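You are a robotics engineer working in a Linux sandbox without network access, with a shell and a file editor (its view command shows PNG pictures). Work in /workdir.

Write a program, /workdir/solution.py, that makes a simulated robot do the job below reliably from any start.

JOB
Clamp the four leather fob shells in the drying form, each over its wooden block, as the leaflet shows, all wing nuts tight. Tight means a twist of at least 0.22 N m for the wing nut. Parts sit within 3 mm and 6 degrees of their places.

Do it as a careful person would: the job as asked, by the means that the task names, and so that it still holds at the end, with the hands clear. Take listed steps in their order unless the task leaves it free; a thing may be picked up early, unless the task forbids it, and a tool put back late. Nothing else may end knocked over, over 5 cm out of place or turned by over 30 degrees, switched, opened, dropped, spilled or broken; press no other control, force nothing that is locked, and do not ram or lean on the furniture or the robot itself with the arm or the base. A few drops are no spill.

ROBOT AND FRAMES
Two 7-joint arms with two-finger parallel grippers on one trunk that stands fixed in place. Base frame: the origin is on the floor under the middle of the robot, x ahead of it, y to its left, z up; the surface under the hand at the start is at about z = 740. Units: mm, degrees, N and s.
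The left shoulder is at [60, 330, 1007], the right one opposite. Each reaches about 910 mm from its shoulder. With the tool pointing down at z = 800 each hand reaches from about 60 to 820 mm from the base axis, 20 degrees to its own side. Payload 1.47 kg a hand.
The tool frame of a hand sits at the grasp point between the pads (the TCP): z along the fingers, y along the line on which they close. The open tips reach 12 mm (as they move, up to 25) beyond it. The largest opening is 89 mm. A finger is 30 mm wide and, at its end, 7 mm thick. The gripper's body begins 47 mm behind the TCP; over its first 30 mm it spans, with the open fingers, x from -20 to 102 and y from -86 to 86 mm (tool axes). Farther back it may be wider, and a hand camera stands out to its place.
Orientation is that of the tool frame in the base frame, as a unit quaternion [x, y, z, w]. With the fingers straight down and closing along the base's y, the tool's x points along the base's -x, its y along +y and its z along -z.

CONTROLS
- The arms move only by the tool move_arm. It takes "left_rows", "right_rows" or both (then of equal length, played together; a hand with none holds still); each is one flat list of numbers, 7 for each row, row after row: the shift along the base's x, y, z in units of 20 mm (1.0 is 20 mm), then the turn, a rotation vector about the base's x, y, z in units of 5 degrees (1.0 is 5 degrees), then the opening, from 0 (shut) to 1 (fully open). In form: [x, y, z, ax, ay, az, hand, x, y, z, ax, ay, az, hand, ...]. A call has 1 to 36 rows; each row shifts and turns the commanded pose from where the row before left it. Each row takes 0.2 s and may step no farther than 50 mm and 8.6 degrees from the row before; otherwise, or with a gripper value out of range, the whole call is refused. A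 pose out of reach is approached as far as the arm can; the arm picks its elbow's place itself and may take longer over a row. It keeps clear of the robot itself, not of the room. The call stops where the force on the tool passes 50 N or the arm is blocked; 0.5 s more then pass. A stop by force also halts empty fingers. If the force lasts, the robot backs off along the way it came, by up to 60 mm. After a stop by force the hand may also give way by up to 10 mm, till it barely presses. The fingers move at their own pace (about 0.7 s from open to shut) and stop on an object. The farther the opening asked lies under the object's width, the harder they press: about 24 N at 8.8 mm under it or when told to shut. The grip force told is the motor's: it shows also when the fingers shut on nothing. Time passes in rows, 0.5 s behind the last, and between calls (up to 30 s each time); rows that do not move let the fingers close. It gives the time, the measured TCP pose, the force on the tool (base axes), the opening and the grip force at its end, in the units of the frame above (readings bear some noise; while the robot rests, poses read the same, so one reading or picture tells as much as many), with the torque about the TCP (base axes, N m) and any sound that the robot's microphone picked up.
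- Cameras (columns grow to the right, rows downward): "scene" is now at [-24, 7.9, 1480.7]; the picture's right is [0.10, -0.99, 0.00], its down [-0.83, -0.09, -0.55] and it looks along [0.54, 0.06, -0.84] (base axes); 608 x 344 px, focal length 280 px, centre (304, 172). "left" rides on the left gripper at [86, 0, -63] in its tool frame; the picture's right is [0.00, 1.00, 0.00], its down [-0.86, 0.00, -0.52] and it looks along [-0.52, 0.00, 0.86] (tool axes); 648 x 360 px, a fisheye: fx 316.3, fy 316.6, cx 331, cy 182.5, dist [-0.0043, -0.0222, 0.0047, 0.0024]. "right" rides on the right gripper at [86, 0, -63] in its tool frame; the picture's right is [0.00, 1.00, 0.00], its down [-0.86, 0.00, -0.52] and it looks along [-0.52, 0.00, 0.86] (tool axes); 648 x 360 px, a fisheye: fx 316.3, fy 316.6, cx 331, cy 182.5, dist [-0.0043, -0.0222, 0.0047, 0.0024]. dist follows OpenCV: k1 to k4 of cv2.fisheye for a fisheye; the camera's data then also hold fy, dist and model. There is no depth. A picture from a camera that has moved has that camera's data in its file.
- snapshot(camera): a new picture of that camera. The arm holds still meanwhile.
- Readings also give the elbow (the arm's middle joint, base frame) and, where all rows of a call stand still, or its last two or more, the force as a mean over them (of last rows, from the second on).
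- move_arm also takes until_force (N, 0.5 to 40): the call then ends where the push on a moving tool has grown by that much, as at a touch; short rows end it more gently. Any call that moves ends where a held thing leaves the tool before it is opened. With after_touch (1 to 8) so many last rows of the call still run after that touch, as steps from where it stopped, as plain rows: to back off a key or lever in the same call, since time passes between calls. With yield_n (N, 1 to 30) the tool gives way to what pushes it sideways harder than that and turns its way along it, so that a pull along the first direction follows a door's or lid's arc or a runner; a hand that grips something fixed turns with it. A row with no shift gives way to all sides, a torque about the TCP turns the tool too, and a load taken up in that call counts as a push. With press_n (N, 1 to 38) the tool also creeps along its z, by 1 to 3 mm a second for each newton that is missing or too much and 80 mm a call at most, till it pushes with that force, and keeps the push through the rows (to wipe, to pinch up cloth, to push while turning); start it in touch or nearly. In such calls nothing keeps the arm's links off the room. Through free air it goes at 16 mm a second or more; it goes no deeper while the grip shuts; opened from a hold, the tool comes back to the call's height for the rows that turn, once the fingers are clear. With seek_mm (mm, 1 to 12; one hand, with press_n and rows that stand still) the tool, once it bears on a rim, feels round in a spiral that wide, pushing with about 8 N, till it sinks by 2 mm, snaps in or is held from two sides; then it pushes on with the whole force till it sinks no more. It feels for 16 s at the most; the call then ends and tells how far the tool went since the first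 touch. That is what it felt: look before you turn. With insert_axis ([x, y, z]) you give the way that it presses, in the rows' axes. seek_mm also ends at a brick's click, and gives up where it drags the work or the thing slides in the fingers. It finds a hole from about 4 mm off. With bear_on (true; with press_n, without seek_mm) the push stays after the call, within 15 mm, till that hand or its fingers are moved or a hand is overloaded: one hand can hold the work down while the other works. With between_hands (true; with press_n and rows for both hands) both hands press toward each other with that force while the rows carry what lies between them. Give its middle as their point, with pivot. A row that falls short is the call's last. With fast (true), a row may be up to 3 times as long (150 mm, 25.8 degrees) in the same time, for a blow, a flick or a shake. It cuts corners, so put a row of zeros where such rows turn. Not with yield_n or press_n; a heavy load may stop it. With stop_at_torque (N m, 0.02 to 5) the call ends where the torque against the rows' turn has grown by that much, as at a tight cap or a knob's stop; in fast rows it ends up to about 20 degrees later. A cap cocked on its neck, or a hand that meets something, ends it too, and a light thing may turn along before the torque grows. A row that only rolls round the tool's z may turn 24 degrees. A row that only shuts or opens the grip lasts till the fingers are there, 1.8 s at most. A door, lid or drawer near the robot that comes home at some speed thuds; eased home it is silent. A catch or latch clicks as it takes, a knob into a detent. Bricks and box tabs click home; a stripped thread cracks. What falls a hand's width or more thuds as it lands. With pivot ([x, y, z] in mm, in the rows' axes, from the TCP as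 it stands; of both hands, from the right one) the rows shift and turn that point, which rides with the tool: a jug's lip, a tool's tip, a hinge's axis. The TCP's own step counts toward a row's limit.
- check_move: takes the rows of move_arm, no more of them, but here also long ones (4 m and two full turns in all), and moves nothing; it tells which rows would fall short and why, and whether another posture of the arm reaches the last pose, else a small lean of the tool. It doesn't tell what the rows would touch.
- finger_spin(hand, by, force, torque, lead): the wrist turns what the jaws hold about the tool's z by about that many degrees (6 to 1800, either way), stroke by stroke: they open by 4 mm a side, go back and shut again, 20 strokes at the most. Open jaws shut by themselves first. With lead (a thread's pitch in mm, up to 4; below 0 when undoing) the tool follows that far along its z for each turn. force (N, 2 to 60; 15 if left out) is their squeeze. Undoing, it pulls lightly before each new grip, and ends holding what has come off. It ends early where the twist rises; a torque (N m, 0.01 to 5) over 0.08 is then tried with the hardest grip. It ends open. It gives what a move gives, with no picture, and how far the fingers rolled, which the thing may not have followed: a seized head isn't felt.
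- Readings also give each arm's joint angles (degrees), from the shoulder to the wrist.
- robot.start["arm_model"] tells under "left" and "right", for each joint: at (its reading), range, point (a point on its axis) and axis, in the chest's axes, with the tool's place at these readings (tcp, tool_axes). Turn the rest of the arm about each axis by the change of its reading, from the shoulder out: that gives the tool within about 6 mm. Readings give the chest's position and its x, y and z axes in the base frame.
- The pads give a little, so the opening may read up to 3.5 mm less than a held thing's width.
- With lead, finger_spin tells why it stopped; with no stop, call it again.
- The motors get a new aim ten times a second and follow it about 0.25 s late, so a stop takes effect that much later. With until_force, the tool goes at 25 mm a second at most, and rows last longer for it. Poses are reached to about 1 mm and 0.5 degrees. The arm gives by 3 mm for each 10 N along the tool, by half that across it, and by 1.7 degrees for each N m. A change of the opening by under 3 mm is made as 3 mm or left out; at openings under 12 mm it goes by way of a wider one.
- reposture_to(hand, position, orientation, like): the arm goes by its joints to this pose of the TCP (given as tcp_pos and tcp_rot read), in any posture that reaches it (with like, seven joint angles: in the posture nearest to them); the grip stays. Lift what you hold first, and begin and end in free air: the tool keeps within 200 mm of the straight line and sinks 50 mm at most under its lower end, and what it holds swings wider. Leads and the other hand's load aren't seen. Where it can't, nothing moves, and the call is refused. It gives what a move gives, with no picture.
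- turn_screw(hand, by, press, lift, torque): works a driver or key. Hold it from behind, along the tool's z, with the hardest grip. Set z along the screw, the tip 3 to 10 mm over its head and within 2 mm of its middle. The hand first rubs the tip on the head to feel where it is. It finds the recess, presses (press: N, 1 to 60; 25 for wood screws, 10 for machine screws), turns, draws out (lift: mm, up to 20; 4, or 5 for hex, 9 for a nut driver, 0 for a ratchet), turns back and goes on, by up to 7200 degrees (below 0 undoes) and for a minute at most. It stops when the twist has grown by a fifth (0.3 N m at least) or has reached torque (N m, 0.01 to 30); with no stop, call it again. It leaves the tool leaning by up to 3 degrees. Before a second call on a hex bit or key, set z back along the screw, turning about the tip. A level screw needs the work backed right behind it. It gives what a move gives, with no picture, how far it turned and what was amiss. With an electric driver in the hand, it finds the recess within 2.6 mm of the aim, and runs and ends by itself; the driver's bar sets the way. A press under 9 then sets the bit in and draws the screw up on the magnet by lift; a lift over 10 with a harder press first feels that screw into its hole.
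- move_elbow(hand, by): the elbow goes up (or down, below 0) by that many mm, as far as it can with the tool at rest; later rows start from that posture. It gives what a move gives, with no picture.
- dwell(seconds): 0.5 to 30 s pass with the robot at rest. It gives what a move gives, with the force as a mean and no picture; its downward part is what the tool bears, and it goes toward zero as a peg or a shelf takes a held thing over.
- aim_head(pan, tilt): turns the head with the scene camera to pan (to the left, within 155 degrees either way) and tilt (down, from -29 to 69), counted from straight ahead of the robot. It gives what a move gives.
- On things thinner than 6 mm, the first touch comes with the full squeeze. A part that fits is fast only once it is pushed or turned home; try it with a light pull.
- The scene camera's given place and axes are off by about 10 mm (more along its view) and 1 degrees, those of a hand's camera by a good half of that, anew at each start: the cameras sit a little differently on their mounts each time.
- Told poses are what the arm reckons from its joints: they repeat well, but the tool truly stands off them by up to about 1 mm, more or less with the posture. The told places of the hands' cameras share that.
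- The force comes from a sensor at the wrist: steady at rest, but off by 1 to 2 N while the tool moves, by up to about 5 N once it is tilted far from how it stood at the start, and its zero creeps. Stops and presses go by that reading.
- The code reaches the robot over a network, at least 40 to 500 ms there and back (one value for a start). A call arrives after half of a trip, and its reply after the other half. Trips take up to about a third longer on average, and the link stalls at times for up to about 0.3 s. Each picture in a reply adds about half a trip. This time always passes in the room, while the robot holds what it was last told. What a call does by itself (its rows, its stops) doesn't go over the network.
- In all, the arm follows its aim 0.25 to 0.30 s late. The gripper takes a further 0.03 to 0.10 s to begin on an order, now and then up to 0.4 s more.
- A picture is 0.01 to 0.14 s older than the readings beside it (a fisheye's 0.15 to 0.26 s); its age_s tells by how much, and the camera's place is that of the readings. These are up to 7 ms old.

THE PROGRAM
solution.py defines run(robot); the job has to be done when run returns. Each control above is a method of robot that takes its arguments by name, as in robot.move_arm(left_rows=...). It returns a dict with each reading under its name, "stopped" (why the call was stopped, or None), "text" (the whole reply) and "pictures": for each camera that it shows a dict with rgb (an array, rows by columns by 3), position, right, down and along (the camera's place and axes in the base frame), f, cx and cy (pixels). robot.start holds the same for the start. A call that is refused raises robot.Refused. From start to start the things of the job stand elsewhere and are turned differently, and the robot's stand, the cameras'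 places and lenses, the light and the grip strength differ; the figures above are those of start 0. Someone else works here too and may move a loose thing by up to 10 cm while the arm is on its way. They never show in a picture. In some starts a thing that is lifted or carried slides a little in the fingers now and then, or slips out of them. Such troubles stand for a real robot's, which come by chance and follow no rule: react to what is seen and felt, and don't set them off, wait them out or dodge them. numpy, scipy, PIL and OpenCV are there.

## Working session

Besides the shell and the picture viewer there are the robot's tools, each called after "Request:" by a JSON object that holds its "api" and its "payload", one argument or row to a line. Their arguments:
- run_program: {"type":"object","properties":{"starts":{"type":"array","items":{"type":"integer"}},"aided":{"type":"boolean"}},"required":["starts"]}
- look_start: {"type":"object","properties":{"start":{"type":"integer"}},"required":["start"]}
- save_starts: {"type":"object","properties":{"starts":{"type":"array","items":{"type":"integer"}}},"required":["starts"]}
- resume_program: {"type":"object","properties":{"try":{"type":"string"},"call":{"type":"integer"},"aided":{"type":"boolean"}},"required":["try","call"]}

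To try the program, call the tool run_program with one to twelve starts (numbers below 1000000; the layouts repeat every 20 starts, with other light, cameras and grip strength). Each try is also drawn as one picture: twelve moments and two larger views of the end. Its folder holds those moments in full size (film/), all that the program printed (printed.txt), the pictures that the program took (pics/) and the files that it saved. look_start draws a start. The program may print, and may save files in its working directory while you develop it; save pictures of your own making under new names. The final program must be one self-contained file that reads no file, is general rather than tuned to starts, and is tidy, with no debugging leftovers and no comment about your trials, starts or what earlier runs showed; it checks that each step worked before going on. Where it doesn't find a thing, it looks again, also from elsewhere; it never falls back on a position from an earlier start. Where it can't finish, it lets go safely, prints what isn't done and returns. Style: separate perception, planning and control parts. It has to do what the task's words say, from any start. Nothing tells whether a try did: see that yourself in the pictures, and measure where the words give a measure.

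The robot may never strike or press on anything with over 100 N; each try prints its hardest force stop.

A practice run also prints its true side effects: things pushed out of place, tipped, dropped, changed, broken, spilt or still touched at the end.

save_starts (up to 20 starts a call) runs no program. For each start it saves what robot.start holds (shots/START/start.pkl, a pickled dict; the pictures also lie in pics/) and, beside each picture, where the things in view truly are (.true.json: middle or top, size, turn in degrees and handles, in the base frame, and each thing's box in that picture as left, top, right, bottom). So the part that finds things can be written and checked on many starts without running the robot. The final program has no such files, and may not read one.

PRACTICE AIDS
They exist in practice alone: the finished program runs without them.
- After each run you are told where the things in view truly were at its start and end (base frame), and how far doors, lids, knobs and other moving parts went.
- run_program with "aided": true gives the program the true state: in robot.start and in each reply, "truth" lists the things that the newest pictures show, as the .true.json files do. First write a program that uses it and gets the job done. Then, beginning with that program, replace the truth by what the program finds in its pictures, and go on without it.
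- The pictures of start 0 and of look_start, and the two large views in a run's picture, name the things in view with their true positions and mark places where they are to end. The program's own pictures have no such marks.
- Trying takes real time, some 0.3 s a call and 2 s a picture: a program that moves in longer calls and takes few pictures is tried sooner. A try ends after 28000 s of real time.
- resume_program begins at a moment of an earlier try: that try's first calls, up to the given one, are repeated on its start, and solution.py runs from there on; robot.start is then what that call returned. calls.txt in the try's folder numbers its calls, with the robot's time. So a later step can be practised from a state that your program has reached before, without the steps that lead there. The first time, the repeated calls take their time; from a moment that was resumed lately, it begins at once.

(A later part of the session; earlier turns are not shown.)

```bash
cd /workdir/runs; grep -v "bias\|PRINT Trying" 015_start125/log.txt | awk -F'[][ ]' '$2>=222 && $2<=262' | sed 's/ q \[.*sw [-0-9]*//; s/stopped in row.*/STOP/' | cut -c1-200; grep -v "^\[[0-9]* [0-9]*\]    \." 015_start125/log.txt | grep -v "bias\|miss" | awk -F'[][ ]' '$2>=262' | cut -c1-200 | tail -32
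```

```text
[222 384]    . move_arm l 3  [549.9  36.6 848.8] tw 113.8 ln 0.2 gap 88.7 F [0.2, -0.2, -0.6] T [0.01, 0.04, 0.0] 
[223 384]    . snapshot left
[224 386]    . move_arm l 3  [624.8  26.3 848. ] tw 111.0 ln 0.2 gap 88.7 F [0.2, -0.2, -0.4] T [0.04, 0.04, 0.01] 
[224 386] miss [ 0.2  0.8  1.   0.1 -0.  -0. ]
[225 386]    . snapshot left
[225 386] identify square shell c[624.1  24.1 763.8] yaw 82.8 tilt 1.3 q1.00 d1.00 v1.00 -> square shell c[625.4  30.2 764.9] yaw 83.0 tilt 0.6 q0.96 d0.46 v1.00  TRUE square leather shell [625.0, 31.
[225 386] home False square shell [-5.5  0.8  1.  -0.6  0.2  0.4] m0.75  TRUE square leather shell [625.0, 31.0, 765.0] yaw -97.0 tilt 0
[225 386] grasp left [625.6  30.2 784.6] tw 111 ln 1 w 39.0/55 cost 0.5 det 0
[225 386] == take real 771
[226 391]    . move_arm l 5  [625.8  29.8 803.3] tw 110.7 ln 0.5 gap 54.8 F [0.4, 0.1, -0.4] T [0.0, 0.06, 0.01] 
[227 393]    . move_arm l 7 {'until_force': 5} [625.7  30.  783.5] tw 111.3 ln 0.5 gap 54.8 F [0.0, -0.5, -0.2] T [0.06, 0.0, 0.0] 
[228 394]    . move_arm l 1  [625.7  30.  783.5] tw 111.3 ln 0.5 gap 38.9 F [-0.2, -0.3, 0.3] T [0.08, 0.02, 0.0] 
[229 395]    . move_arm l 3  [626.1  30.2 808.3] tw 111.3 ln 0.5 gap 38.9 F [0.1, -0.1, -0.9] T [0.02, 0.03, -0.01] 
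[229 395] == insert square shell [-45. -34.] real 787
[230 396]    . move_arm l 4  [623.6  25.1 817. ] tw 110.9 ln 0.3 gap 38.9 F [0.5, -0.4, -0.9] T [0.06, 0.07, 0.01] 
[231 396]    . snapshot left
[231 396] held [ 0.8 -0.1 -0.6 -0.5 -1.2  0.6] q0.88 d0.70 v0.63 [623.2  25.9 799. ]  TRUE square leather shell [623.0, 26.0, 798.0] yaw -98.0 tilt 0
[231 396] form True [ 0.1 -1.7  0.3  0.1] [651.8 -25.8 755.8] yaw -97.3 tilt 0.0 q0.72 v0.23
[232 398]    . move_arm l 4  [624.2  21.3 801.6] tw 112.0 ln 1.3 gap 38.9 F [0.3, -0.3, -0.4] T [0.04, 0.05, 0.0] 
[233 399]    . move_arm l 2  [625.   22.5 801.1] tw 111.9 ln 1.4 gap 38.9 F [0.0, -0.4, -0.5] T [0.06, 0.01, 0.01] 
[234 400]    . move_arm l 2  [623.9  21.3 801.2] tw 112.1 ln 1.4 gap 38.9 F [-0.1, -0.2, -0.5] T [0.03, 0.0, 0.0] 
[235 401]    . move_arm l 7 {'until_force': 2.5} [624.   21.4 796.9] tw 112.0 ln 1.3 gap 38.9 F [0.3, -0.1, -0.2] T [0.04, 0.03, 0.0] STOP
[236 402]    . move_arm l 2 {'press_n': 6} [625.   21.  796.9] tw 112.0 ln 0.9 gap 38.9 F [0.5, -0.4, 6.3] T [0.17, 0.14, -0.01] 
[237 419]    . move_arm l 2 {'press_n': 6, 'seek_mm': 3} [624.9  17.9 796.7] tw 111.1 ln 1.2 gap 38.9 F [1.9, -0.1, 5.3] T [0.19, 0.09, -0.03]  the left tool went since the first touch=[-0.3, -3.3, -0
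[238 419]    . snapshot left
[238 419] held [-0.  -0.1  0.4  0.2  0.7  0.4] q0.85 d0.55 v0.62 [624.6  19.  778.4]  TRUE square leather shell [625.0, 19.0, 778.0] yaw -98.0 tilt 1
[238 419] lower False [ 0.8 -4.  14.1  0.7 -0.2 -1.4]
[239 421]    . move_arm l 3  [622.8  17.7 816.5] tw 112.2 ln 0.7 gap 38.9 F [0.4, 0.2, -0.6] T [-0.03, 0.07, 0.01] 
[239 421] miss [ 2.1  0.2  4.2  0.6 -0.1 -1. ]
[240 422]    . move_arm l 2  [624.1  22.  816.7] tw 112.3 ln 0.7 gap 38.9 F [0.4, -0.4, -0.7] T [0.06, 0.06, 0.0] 
[241 422]    . snapshot left
[241 422] held [-0.   0.1 -0.3 -0.3 -0.6 -0.4] q0.88 d0.52 v0.62 [623.7  23.3 798.3]  TRUE square leather shell [624.0, 23.0, 798.0] yaw -96.0 tilt 1
[241 422] form True [-0.4 -1.3 -0.2  0. ] [651.5 -27.1 755.5] yaw -97.3 tilt 0.0 q0.74 v0.21
[242 423]    . move_arm l 4  [624.6  21.  800.8] tw 111.9 ln 1.4 gap 38.9 F [0.2, -0.1, -0.9] T [0.01, 0.03, 0.0] 
[243 424]    . move_arm l 2  [623.3  20.1 801.9] tw 112.0 ln 1.4 gap 38.9 F [0.3, -0.1, -0.8] T [0.01, 0.04, -0.01] 
[244 425]    . move_arm l 2  [624.4  20.3 801.6] tw 111.9 ln 0.7 gap 38.9 F [0.1, 0.0, -0.6] T [-0.01, 0.03, -0.01] 
[245 427]    . move_arm l 8 {'until_force': 2.5} [624.4  20.  797. ] tw 112.0 ln 0.9 gap 38.9 F [0.2, -0.1, -0.2] T [0.04, 0.05, -0.01] STOP
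[246 428]    . move_arm l 2 {'press_n': 6} [625.2  19.6 796.9] tw 112.1 ln 1.0 gap 38.9 F [-0.6, -0.9, 6.3] T [0.27, 0.16, 0.02] 
[247 444]    . move_arm l 2 {'press_n': 6, 'seek_mm': 3} [625.9  16.7 796.9] tw 112.2 ln 0.8 gap 38.9 F [0.5, 0.1, 4.7] T [0.17, 0.15, 0.01]  the left tool went since the first touch=[0.6, -3.2, -0.1]
[248 444]    . snapshot left
[248 444] held [ 0.4  0.4 -0.2 -1.5  1.3 -1.2] q0.82 d0.60 v0.62 [625.7  18.1 778.9]  TRUE square leather shell [626.0, 17.0, 778.0] yaw -97.0 tilt 1
[248 444] lower False [ 2.6 -3.6 14.9  0.8 -2.3  1.2]
[249 446]    . move_arm l 3  [625.1  17.  817.4] tw 112.3 ln 0.6 gap 38.9 F [0.6, -0.1, -0.5] T [0.01, 0.09, 0.01] 
[249 446] miss [ 0.8 -0.3  3.5  0.1 -0.2 -0.1]
[250 447]    . move_arm l 2  [624.6  20.3 815.9] tw 110.9 ln 2.1 gap 38.9 F [0.2, -0.2, -0.3] T [0.03, 0.02, 0.01] 
[251 447]    . snapshot left
[251 447] held [-0.2 -0.3 -0.1  1.4 -0.9  1. ] q0.91 d0.58 v0.63 [623.8  21.1 798.1]  TRUE square leather shell [624.0, 21.0, 797.0] yaw -98.0 tilt 2
[251 447] form True [ 0.1 -1.7  0.   0. ] [651.6 -28.8 755.5] yaw -97.3 tilt 0.0 q0.79 v0.22
[252 449]    . move_arm l 4  [623.   19.7 800.5] tw 112.0 ln 0.8 gap 38.9 F [0.6, -0.3, -0.5] T [0.03, 0.09, -0.01] 
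[253 450]    . move_arm l 2  [624.   18.9 800.8] tw 112.0 ln 0.8 gap 38.9 F [0.5, 0.1, -0.7] T [-0.02, 0.09, 0.0] 
[254 451]    . move_arm l 7 {'until_force': 2.5} [624.2  18.7 796.8] tw 112.0 ln 0.8 gap 38.9 F [0.6, -0.2, -0.1] T [0.03, 0.08, 0.0] STOP
[255 452]    . move_arm l 2 {'press_n': 6} [625.4  18.1 796.6] tw 112.1 ln 0.9 gap 38.9 F [-1.6, 0.3, 6.7] T [0.26, 0.04, 0.05] 
[256 469]    . move_arm l 2 {'press_n': 6, 'seek_mm': 3} [627.2  16.1 796.3] tw 110.0 ln 1.1 gap 38.9 F [0.5, 1.0, 4.7] T [0.21, 0.07, -0.02]  the left tool went since the first touch=[1.8, -2.1, -0.3
[257 469]    . snapshot left
[257 469] held [ 0.3  0.4  0.1 -1.5  1.6 -1.5] q0.86 d0.57 v0.63 [627.2  17.4 778.4]  TRUE square leather shell [627.0, 17.0, 778.0] yaw -99.0 tilt 2
[257 469] lower False [ 3.9 -2.5 14.4  1.7 -1.8 -0.6]
[258 470]    . move_arm l 3  [625.8  15.8 816.1] tw 111.0 ln 0.7 gap 38.9 F [0.6, -0.2, -0.7] T [0.01, 0.08, 0.0] 
[258 470] miss [ 1.4  0.3  4.2  0.6 -0.2 -0.9]
[258 470] SETBACK in insert the square shell does not go into its place
[258 470] == recover square shell [-45. -34.] real 1137
[259 471]    . move_arm l 3  [626.1  16.1 841.4] tw 111.0 ln 0.7 gap 38.9 F [0.2, 0.1, -0.7] T [-0.02, 0.04, 0.0] 
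[259 471] == put_down square shell [-45. -34.] real 1139
[260 475]    . move_arm l 14  [564.3 495.5 781. ] tw 100.1 ln 0.6 gap 38.9 F [0.0, -0.5, -0.6] T [0.05, -0.01, 0.01] 
[261 476]    . move_elbo l 0 {'hand': 'left', 'by': 150} [564.5 495.2 781.5] tw 100.1 ln 0.7 gap 38.9 F [0.4, -0.1, -0.5] T [0.03, 0.07, -0.01] 
[262 478]    . move_arm l 6 {'until_force': 3} [563.3 495.7 767.1] tw 100.0 ln 0.8 gap 38.9 F [0.4, -0.3, -0.2] T [0.05, 0.07, 0.01] STOP
[293 545] held [-0.  -0.  -0.2  0.2 -0.4 -0.1] q0.90 d0.51 v0.62 [623.2  16.7 798.1]  TRUE square leather shell [623.0, 16.0, 798.0] yaw -97.0 tilt 1
[293 545] form True [-0.8 -2.4  0.  -0. ] [650.6 -34.5 755.6] yaw -97.3 tilt 0.0 q0.72 v0.23
[298 566] held [ 0.2  0.  -0.3 -0.1  0.7  0.1] q0.89 d0.61 v0.63 [626.   11.9 778.8]  TRUE square leather shell [626.0, 11.0, 778.0] yaw -99.0 tilt 2
[298 566] lower False [ 3.5 -2.4 14.8  0.8 -0.7 -2.4]
[299 567] SETBACK in insert the square shell does not go into its place
[299 567] PRINT Trying again, as the square shell does not go into its place.
[299 567] == recover square shell [-45. -34.] real 1518
[300 568] == put_down square shell [-45. -34.] real 1520
[304 576] == examine square shell [-45. -34.] real 1532
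[304 576] grasp left [815.9 287.1 772.4] tw -41 ln 25 w 39.0/55 cost 19.4 det 0
[309 584] identify square shell c[816.7 286.3 748.7] yaw 136.0 tilt 0.0 q1.00 d1.00 v1.00 -> square shell c[815.8 287.2 748.8] yaw 136.3 tilt 2.2 q0.85 d0.54 v1.00  TRUE square leather shell [816.0, 2
[309 584] grasp left [814.9 288.9 772.5] tw -41 ln 27 w 39.0/55 cost 17.5 det 0
[309 584] == take real 1544
[313 592] == insert square shell [-45. -34.] real 1552
[316 596] held [-2.1 -0.2  3.4 -0.3 -2.9  0.4] q0.96 d0.81 v0.61 [623.6  14.5 794. ]  TRUE square leather shell [623.0, 14.0, 794.0] yaw -98.0 tilt 3
[316 596] form True [ 0.  -0.1 -0.2 -0.1] [650.6 -34.6 755.4] yaw -97.4 tilt 0.0 q0.98 v0.16
[322 602] held [  0.7   0.1  -2.2   0.5 -21.    0.1] q0.95 d0.60 v0.46 [622.6  11.4 776.1]  TRUE square leather shell [623.0, 14.0, 774.0] yaw -97.0 tilt 10
[322 602] lower False [ 0.4 -0.  12.8 20.7 -3.1  0.1]
[323 604] SETBACK in insert the square shell does not go into its place
[323 604] PRINT Trying again, as the square shell does not go into its place.
[323 604] == recover square shell [-45. -34.] real 1591
[324 605] == put_down square shell [-45. -34.] real 1593
[324 605] PRINT Stopping, as there is no room to put the square shell down.
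[324 605] == withdraw real 1593
[324 605] == put_down square shell [45. 34.] real 1593
[324 605] PRINT The hands may not be clear, as there is no room to put the square shell down.
[324 605] PRINT Not done: 1 of 4 shells not fitted.
[324 605] PRINT Not done: 1 of 1 frame not fitted.
[324 605] PRINT Not done: 4 of 4 washers not fitted.
[324 605] PRINT Not done: 4 of 4 wing nuts not fitted.
[324 605] PRINT Not done: 4 of 4 wing nuts not tightened.
[324 605] END real 1593.6214604377747
```

View /workdir/runs/015_start125/film.png

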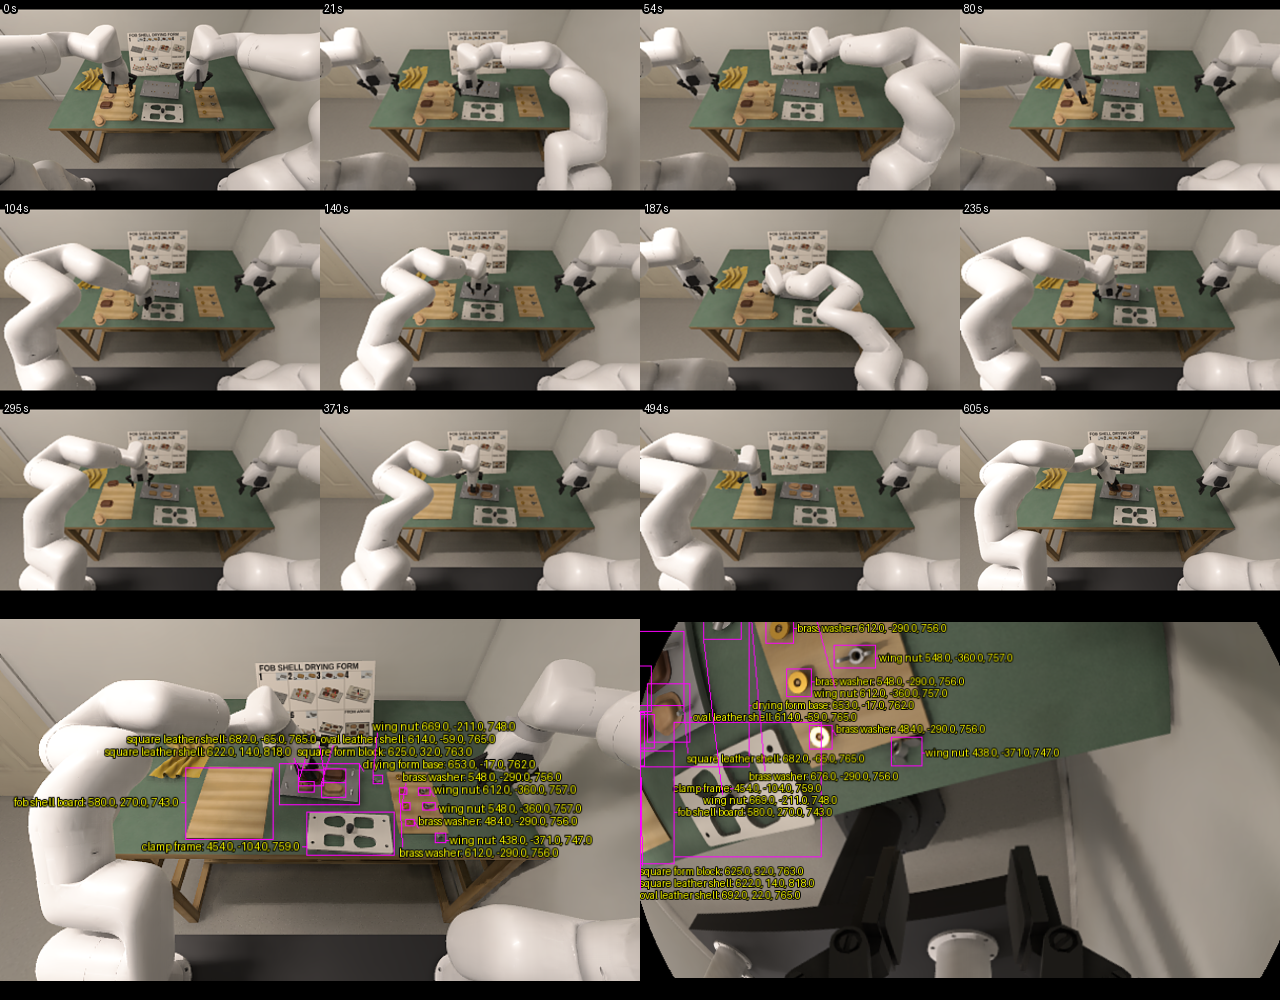

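```bash
cd /workdir && wc -l src/*.py && cat mk.sh && cat src/a_geometry.py src/b_shapes.py
```

```text
  106 src/a_geometry.py
  267 src/b_shapes.py
  496 src/c_perception.py
  404 src/d_planning.py
  135 src/e_control.py
  608 src/f_job.py
 2016 total
#!/bin/bash
# ./mk.sh            -> final program;  ./mk.sh x/hook.py ... -> with development parts
cd /workdir; cat src/[a-f]_*.py "$@" > solution.py; python3 -m py_compile solution.py && wc -l solution.py
"""Clamp four leather fob shells in the drying form.

The leaflet's order: blocks on their pins, shells over the blocks, clamp frame, washers, wing nuts.
Parts of this file: geometry, shapes, perception, planning, control, the job.
Units are mm, degrees and N. A pose is a 4 x 4 matrix in the base frame unless said otherwise.
"""
import contextlib
import copy
import functools
import itertools
from dataclasses import dataclass

import cv2
import numpy as np
from scipy.spatial.transform import Rotation

# ======================================================================================
# Geometry
# ======================================================================================

X, Y, Z = np.eye(3)


def turn(axis, degrees):
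    return Rotation.from_rotvec(np.radians(degrees) * np.asarray(axis, float)).as_matrix()


def from_rotvec(degrees):
    return cv2.Rodrigues(np.radians(np.asarray(degrees, float)))[0]


def to_rotvec(rotation):
    return np.degrees(Rotation.from_matrix(rotation).as_rotvec())


def pose(place=(0, 0, 0), rotation=None):
    result = np.eye(4)
    result[:3, 3] = place
    if rotation is not None:
        result[:3, :3] = rotation
    return result


def level_pose(x, y, z, yaw=0.0):
    return pose((x, y, z), turn(Z, yaw))


def inverse(T):
    return pose(-T[:3, :3].T @ T[:3, 3], T[:3, :3].T)


def carry(T, points):
    return np.asarray(points, float) @ T[:3, :3].T + T[:3, 3]


def shifted(T, shift):
    return pose(T[:3, 3] + shift, T[:3, :3])


def nudged(T, step):
    """T shifted by step[:3] and turned about its origin by step[3:], both along the outer axes."""
    return pose(T[:3, 3] + step[:3], from_rotvec(step[3:6]) @ T[:3, :3])


def difference(to, start):
    """The step that takes start to `to`, as nudged() reads it."""
    return np.r_[to[:3, 3] - start[:3, 3], to_rotvec(to[:3, :3] @ start[:3, :3].T)]


def norm(vector):
    return float(np.linalg.norm(vector))


def unit(vectors):
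    return np.divide(vectors, np.linalg.norm(vectors, axis=-1, keepdims=True) + 1e-12)


def wrap(degrees):
    return (degrees + 180.0) % 360.0 - 180.0


def azimuth(vector):
    return float(np.degrees(np.arctan2(vector[1], vector[0])))


def heading_vector(degrees):
    return turn(Z, degrees)[:, 0]


def angle_between(a, b):
    return float(np.degrees(np.arccos(np.clip(unit(a) @ unit(b), -1, 1))))


def tilt(T):
    return angle_between(T[:3, 2], Z)


def swing(a, b):
    """The smallest rotation that takes direction a to direction b."""
    return turn(unit(np.cross(a, b) + 1e-6 * X), angle_between(a, b))


def apart(A, B):
    """Level distance between two poses."""
    return norm(A[:2, 3] - B[:2, 3])



# ======================================================================================
# Shapes: what the parts look like and where they belong
# ======================================================================================

# Kinds of edge: a body's outline, the rim of a bright face, an engraved line, a corner of polished metal,
# a dark hole, a shaded wall.
OUTLINE, RIM, LINE, GLINT, HOLE, SHADE = range(6)


def outline(circles, grow=0.0, step=2.5):
    """Points and outward normals round the convex hull of circles (x, y, r), given anticlockwise."""
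    circles = np.array(circles, float)
    sides = [0.0]
    if len(circles) > 1:
        runs = np.roll(circles, -1, 0) - circles
        sides = np.arctan2(runs[:, 1], runs[:, 0]) - np.arccos(-runs[:, 2] / np.hypot(runs[:, 0], runs[:, 1]))
    points, normals = [], []
    for i, (x, y, r) in enumerate(circles):
        sweep = (sides[i] - sides[i - 1]) % (2 * np.pi) or 2 * np.pi
        count = int(max(sweep * r / step, sweep * 3) + 1)
        angles = sides[i - 1] + sweep * (np.arange(count) + 0.5) / count
        normals.append(np.c_[np.cos(angles), np.sin(angles)])
        points.append((x, y) + (r + grow) * normals[-1])
        if len(circles) > 1:
            side = np.array([np.cos(sides[i]), np.sin(sides[i])])
            ends = [c[:2] + (c[2] + grow) * side for c in (circles[i], circles[(i + 1) % len(circles)])]
            count = int(norm(ends[1] - ends[0]) / step + 1)
            points.append(np.linspace(*ends, 2 * count + 1)[1::2])
            normals.append(np.tile(side, (count, 1)))
    return np.vstack(points), np.vstack(normals)


def oblong(length, width, radius):
    corners = ((1, 1), (-1, 1), (-1, -1), (1, -1))
    return [(i * (length / 2 - radius), j * (width / 2 - radius), radius) for i, j in corners]


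def disc(radius, x=0.0, y=0.0):
    return [(x, y, radius)]


def placed(circles, T):
    return [(*carry(T, (x, y, 0))[:2], r) for x, y, r in circles]


def at_height(points, z):
    return np.c_[points, np.full(len(points), z)]


def solid(circles, profile):
    """A convex body as a stack of outlines; the profile lists (height, growth)."""
    return np.vstack([at_height(outline(circles, grow)[0], z) for z, grow in profile])


def box(xs, ys, zs, step=1000.0):
    """The corners of a box, or points all through it at about the given step."""
    runs = [np.linspace(low, high, int(np.ceil((high - low) / step)) + 1) for low, high in (xs, ys, zs)]
    return np.array(list(itertools.product(*runs)))


def domed(bottom, top, fillet, grow=0.0):
    angles = np.radians([0, 20, 40, 60, 75, 90])
    return [(bottom, grow)] + [(top - fillet * (1 - np.sin(a)), grow - fillet * (1 - np.cos(a))) for a in angles]


def mark(circles, z, style, grow=0.0, face=1, cut_out=False, step=2.5, axes=np.eye(3)):
    """An edge round a flat face, as rows of point, outward direction, the face's normal, and style."""
    points, normals = outline(circles, grow, step)
    vectors = at_height(points, z), at_height(-normals if cut_out else normals, 0), at_height(0 * points, face)
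    return np.column_stack([rows @ axes.T for rows in vectors] + [np.full(len(points), style)])


@dataclass(eq=False)
class Shape:
    """Convex bodies, the edges that show on them, and how the thing lies and is held."""

    name: str
    colour: np.ndarray
    bodies: list
    marks: list = ()
    drawn: list = None  # The bodies whose outlines show; all, if left out.
    dome: np.ndarray = None  # A body that shows dark against the others too.
    sunk_to: float = -np.inf  # No outline shows below this height.
    period: float = 360  # It looks the same after this turn about its z.
    usual_sides: tuple = ((0, 0, -1),)  # The sides on which it is laid out,
    other_sides: tuple = ()  # and those on which it may land.
    topple: float = 70  # Let go at this tilt or less, it falls upright.
    waist: tuple = (0, 0, 0)  # The point between the pads,
    grip_height: float = 0  # the height of the fingertips over its foot,
    closings: tuple = ((90, 0),)  # and the headings along which the fingers may close, with their costs.

    def __post_init__(self):
        self.drawn = self.bodies if self.drawn is None else self.drawn
        self.marks = np.vstack([np.zeros((0, 10)), *self.marks])
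        self.points = np.vstack(self.bodies)
        self.middle = (self.points.min(0) + self.points.max(0)) / 2
        self.radius = np.linalg.norm(self.points[:, :2], axis=1).max()

    def bottom(self, T):
        return carry(T, self.points)[:, 2].min()

    def centre(self, T):
        return carry(T, self.middle)

    def resting(self, rotation, level, place=(0, 0)):
        """The pose in which the shape, so turned, rests on that level with its middle over the place."""
        T = pose(-rotation @ self.middle, rotation)
        return shifted(T, (place[0], place[1], level - self.bottom(T)))

    def twins(self, T):
        """The poses in which the shape looks just as it does at T."""
        return [T @ level_pose(0, 0, 0, yaw) for yaw in np.arange(0, 360, self.period)]

    def twin_nearest(self, T, other):
        return max(self.twins(T), key=lambda twin: twin[:3, 0] @ other[:3, 0])


# Colours are (log red / green, log green / blue), counted from the colour of the mat.
MAT, GREY, WOOD, TAN, BROWN, BRASS = np.array(
    [(0, 0), (0.19, -0.14), (0.37, 0.21), (0.38, 0.14), (0.54, 0.10), (0.43, 0.62)])

FOOTPRINT = {"square": oblong(52, 33, 7), "oval": [(-10.0, 0, 17.4), (16.6, 0, 13.0)]}
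PIN_OFFSET = {"square": 10.0, "oval": 15.0}
PERIOD = {"square": 180, "oval": 360}
WAIST = {"square": (0, 0, 7), "oval": (-8, 0, 7)}
LONG_SIDES = {"square": ((0, 1, 0),), "oval": ((0.17, 1, 0), (0.17, -1, 0))}

# The origin of the base is in the middle of its top face, that of every other shape in its underside.
BASE_THICKNESS, FLANGE, FRAME_THICKNESS, WASHER_THICKNESS = 16.0, 3.0, 10.0, 4.0
PIN_RADIUS, PIN_HEIGHT, STUD_HEIGHT, BLOCK_HEIGHT, SHELL_HEIGHT = 2.6, 10.0, 29.2, 14.0, 17.0
HUB_RADIUS, HUB_HEIGHT, WING_SPAN, WING_THICKNESS, LEAD_IN, THREAD_PITCH = 8.3, 11.0, 38.0, 3.4, 5.0, 1.25
FRAME_TOP = FLANGE + FRAME_THICKNESS
WASHER_TOP = FRAME_TOP + WASHER_THICKNESS
SEATS = [("oval", level_pose(44, -34, 0)), ("square", level_pose(45, 34, 0)),
         ("oval", level_pose(-44, 34, 0, 180)), ("square", level_pose(-45, -34, 0))]
STUDS = [(108, 45), (-108, -45), (108, -45), (-108, 45)]


def block_shape(form):
    marks = [mark(disc(3.1, x), z, HOLE, face=face, step=1.0)
             for x in (-PIN_OFFSET[form], PIN_OFFSET[form]) for z, face in ((BLOCK_HEIGHT, 1), (0, -1))]
    return Shape(form + " block", WOOD, [solid(FOOTPRINT[form], domed(0, BLOCK_HEIGHT, 5.3))], marks,
                 period=PERIOD[form], other_sides=((0, 0, 1), *LONG_SIDES[form]),
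                 waist=WAIST[form], grip_height=3.5, closings=((90, 0), (0, 3)))


def shell_shape(form):
    flange = solid(FOOTPRINT[form], [(0, 13.1), (FLANGE, 13.1)])
    dome = solid(FOOTPRINT[form], [(FLANGE, 4.3)] + domed(FLANGE, SHELL_HEIGHT, 8.0, 3.0))
    hollow = mark(FOOTPRINT[form], 0, HOLE, grow=0.5, face=-1)
    return Shape(form + " shell", BROWN if form == "square" else TAN, [flange, dome], [hollow], dome=dome,
                 period=PERIOD[form], other_sides=((0, 0, 1),), topple=73,
                 waist=WAIST[form], grip_height=1.0, closings=((90, 0), (0, 3)))


def stud_body(x, y):
    return solid(disc(3.9, x, y), [(0, 0), (STUD_HEIGHT - 0.8, 0), (STUD_HEIGHT, -0.7)])


def base_shape():
    plate = oblong(260, 150, 0.3)
    pins = [solid(placed(disc(PIN_RADIUS, x), seat), domed(0, PIN_HEIGHT, 1.5))
            for form, seat in SEATS for x in (-PIN_OFFSET[form], PIN_OFFSET[form])]
    marks = [mark(plate, 0, RIM, step=3.0)] + [mark(placed(FOOTPRINT[form], seat), 0, LINE) for form, seat in SEATS]
    bodies = [solid(plate, [(-BASE_THICKNESS, 0), (0, 0)])] + pins + [stud_body(x, y) for x, y in STUDS]
    return Shape("base", GREY, bodies, marks, drawn=pins, period=180)


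def frame_shape():
    plate, top = oblong(250, 135, 7.7), FRAME_THICKNESS
    knob = solid(disc(10.5), [(top, -2), (top + 13, 0), (top + 28, 0)])
    marks = [mark(plate, top, RIM, step=3.0)]
    marks += [mark(placed(FOOTPRINT[form], seat), top, RIM, grow=4.6, cut_out=True) for form, seat in SEATS]
    marks += [mark(disc(4.6, x, y), top, RIM, cut_out=True) for x, y in STUDS]
    return Shape("frame", GREY, [solid(plate, [(0, 0), (top, 0)]), knob], marks, drawn=[], period=180,
                 grip_height=top + 5, closings=((90, 0), (60, 2), (120, 2), (0, 4)))


def washer_shape():
    body = solid(disc(12.1), [(0, -0.4), (0.5, 0), (WASHER_THICKNESS - 0.5, 0), (WASHER_THICKNESS, -0.4)])
    holes = [mark(disc(4.5), z, HOLE, face=face, step=1.0) for z, face in ((WASHER_THICKNESS, 1), (0, -1))]
    return Shape("washer", BRASS, [body], holes, period=30, grip_height=-1.5,
                 closings=tuple((heading, 0) for heading in range(0, 180, 30)))


def nut_shape():
    wing = np.array([(7, 3.2), (10.6, 3.2), (17.3, 9.8), (19, 13), (19, 19.4), (16.6, 22), (12.4, 22),
                     (10.4, 20.5), (6.4, 11.5)])
    half = WING_THICKNESS / 2
    wings = [np.vstack([np.c_[side * wing[:, 0], np.full(len(wing), y), wing[:, 1]] for y in (-half, half)])
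             for side in (-1, 1)]
    hub = solid(disc(HUB_RADIUS), [(0, 0), (HUB_HEIGHT, -0.2)])
    ends = [mark(disc(radius), z, GLINT, face=face, cut_out=radius < 5, step=1.2)
            for radius in (4.3, HUB_RADIUS - 0.3) for z, face in ((HUB_HEIGHT - 0.3, 1), (0, -1))]
    flanks = np.vstack([mark(at_height(wing, 0), half * face, GLINT, face=face, axes=turn(Z, yaw) @ turn(X, 90))
                        for face in (1, -1) for yaw in (0, 180)])
    marks = ends + [flanks[np.abs(flanks[:, 0]) > HUB_RADIUS]]
    return Shape("wing nut", GREY, [hub] + wings, marks, period=180,
                 usual_sides=((0, 0, -1), (0, 1, 0), (0, 1, 0.6)), other_sides=((0, 0, 1),), topple=28,
                 waist=(0, 0, 16), grip_height=8.0, closings=((0, 0),))


def leaflet_shape():
    """A sheet that leans back on a prop; the origin is in the middle of its foot, and x points behind it."""
    half, run, height, depth = 212, 153, 265, 205
    sheet = np.array([(x, y, z) for y in (-half, half) for x, z in ((0, 0), (run, height))], float)
    slices = [box((run * low, depth), (-half, half), (height * low, height * (low + 0.025)))
              for low in np.arange(0, 1, 0.025)]
    return Shape("leaflet", GREY, slices, drawn=[sheet])


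BLOCK = {form: block_shape(form) for form in FOOTPRINT}
SHELL = {form: shell_shape(form) for form in FOOTPRINT}
BASE, FRAME, WASHER, NUT, LEAFLET = base_shape(), frame_shape(), washer_shape(), nut_shape(), leaflet_shape()
STUD = Shape("stud", GREY, [stud_body(0, 0)], [mark(disc(3.2), STUD_HEIGHT, OUTLINE, step=1.0)], sunk_to=WASHER_TOP + 2)
FITTINGS = Shape("pins and studs", GREY, BASE.bodies[1:])
SMALL_PARTS = [*BLOCK.values(), *SHELL.values(), WASHER, NUT]


@dataclass(eq=False)
class Place:
    """Where a part belongs in the base's frame, and how far over that it meets what guides it."""

    shape: Shape
    pose: np.ndarray
    entry: float
    on_stud: bool = False

    def poses(self):
        return (WASHER if self.on_stud else self.shape).twins(self.pose)


STEPS = {
    "blocks": [Place(BLOCK[form], seat, PIN_HEIGHT) for form, seat in SEATS],
    "shells": [Place(SHELL[form], seat, BLOCK_HEIGHT) for form, seat in SEATS],
    "frame": [Place(FRAME, level_pose(0, 0, FLANGE), STUD_HEIGHT - FLANGE)],
    "washers": [Place(WASHER, level_pose(x, y, FRAME_TOP), STUD_HEIGHT - FRAME_TOP, True) for x, y in STUDS],
    "wing nuts": [Place(NUT, level_pose(x, y, STUD_HEIGHT - LEAD_IN), LEAD_IN, True) for x, y in STUDS],
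}

FULL_GAP = 88.8


def fingertip(gap):
    """How far the tips reach beyond the TCP: the fingers swing on arms."""
    return float(np.interp(gap, (0, 18, 27, 40, 53, 71, 89), (24.4, 25.2, 25.0, 24.1, 22.5, 18.3, 12.3)))


@functools.lru_cache(None)
def finger_bodies(gap, step=1000.0):
    """The two fingers in the tool frame."""
    tip, half = fingertip(gap), gap / 2
    finger = [box((-15, 15), (half, half + 7), (tip - 24, tip), step),
              box((-15, 15), (half, half + 13), (tip - 52, tip - 22), 2 * step),
              box((-18, 18), (max(half - 12, 0), half + 24), (-50, tip - 50), 3 * step)]
    return finger + [body * (1, -1, 1) for body in finger]


def finger_points(gap):
    return np.vstack(finger_bodies(round(gap), 5.0))


# The hand behind its fingers, in the tool frame: linkage, camera, palm and wrist.
HAND_POINTS = np.vstack([box((-20, 20), (-78, 78), (-85, -47), 16), box((62, 102), (-24, 24), (-90, -47), 12),
                         box((-42, 42), (-68, 68), (-150, -85), 22), box((-50, 50), (-50, 50), (-300, -150), 25)])
```

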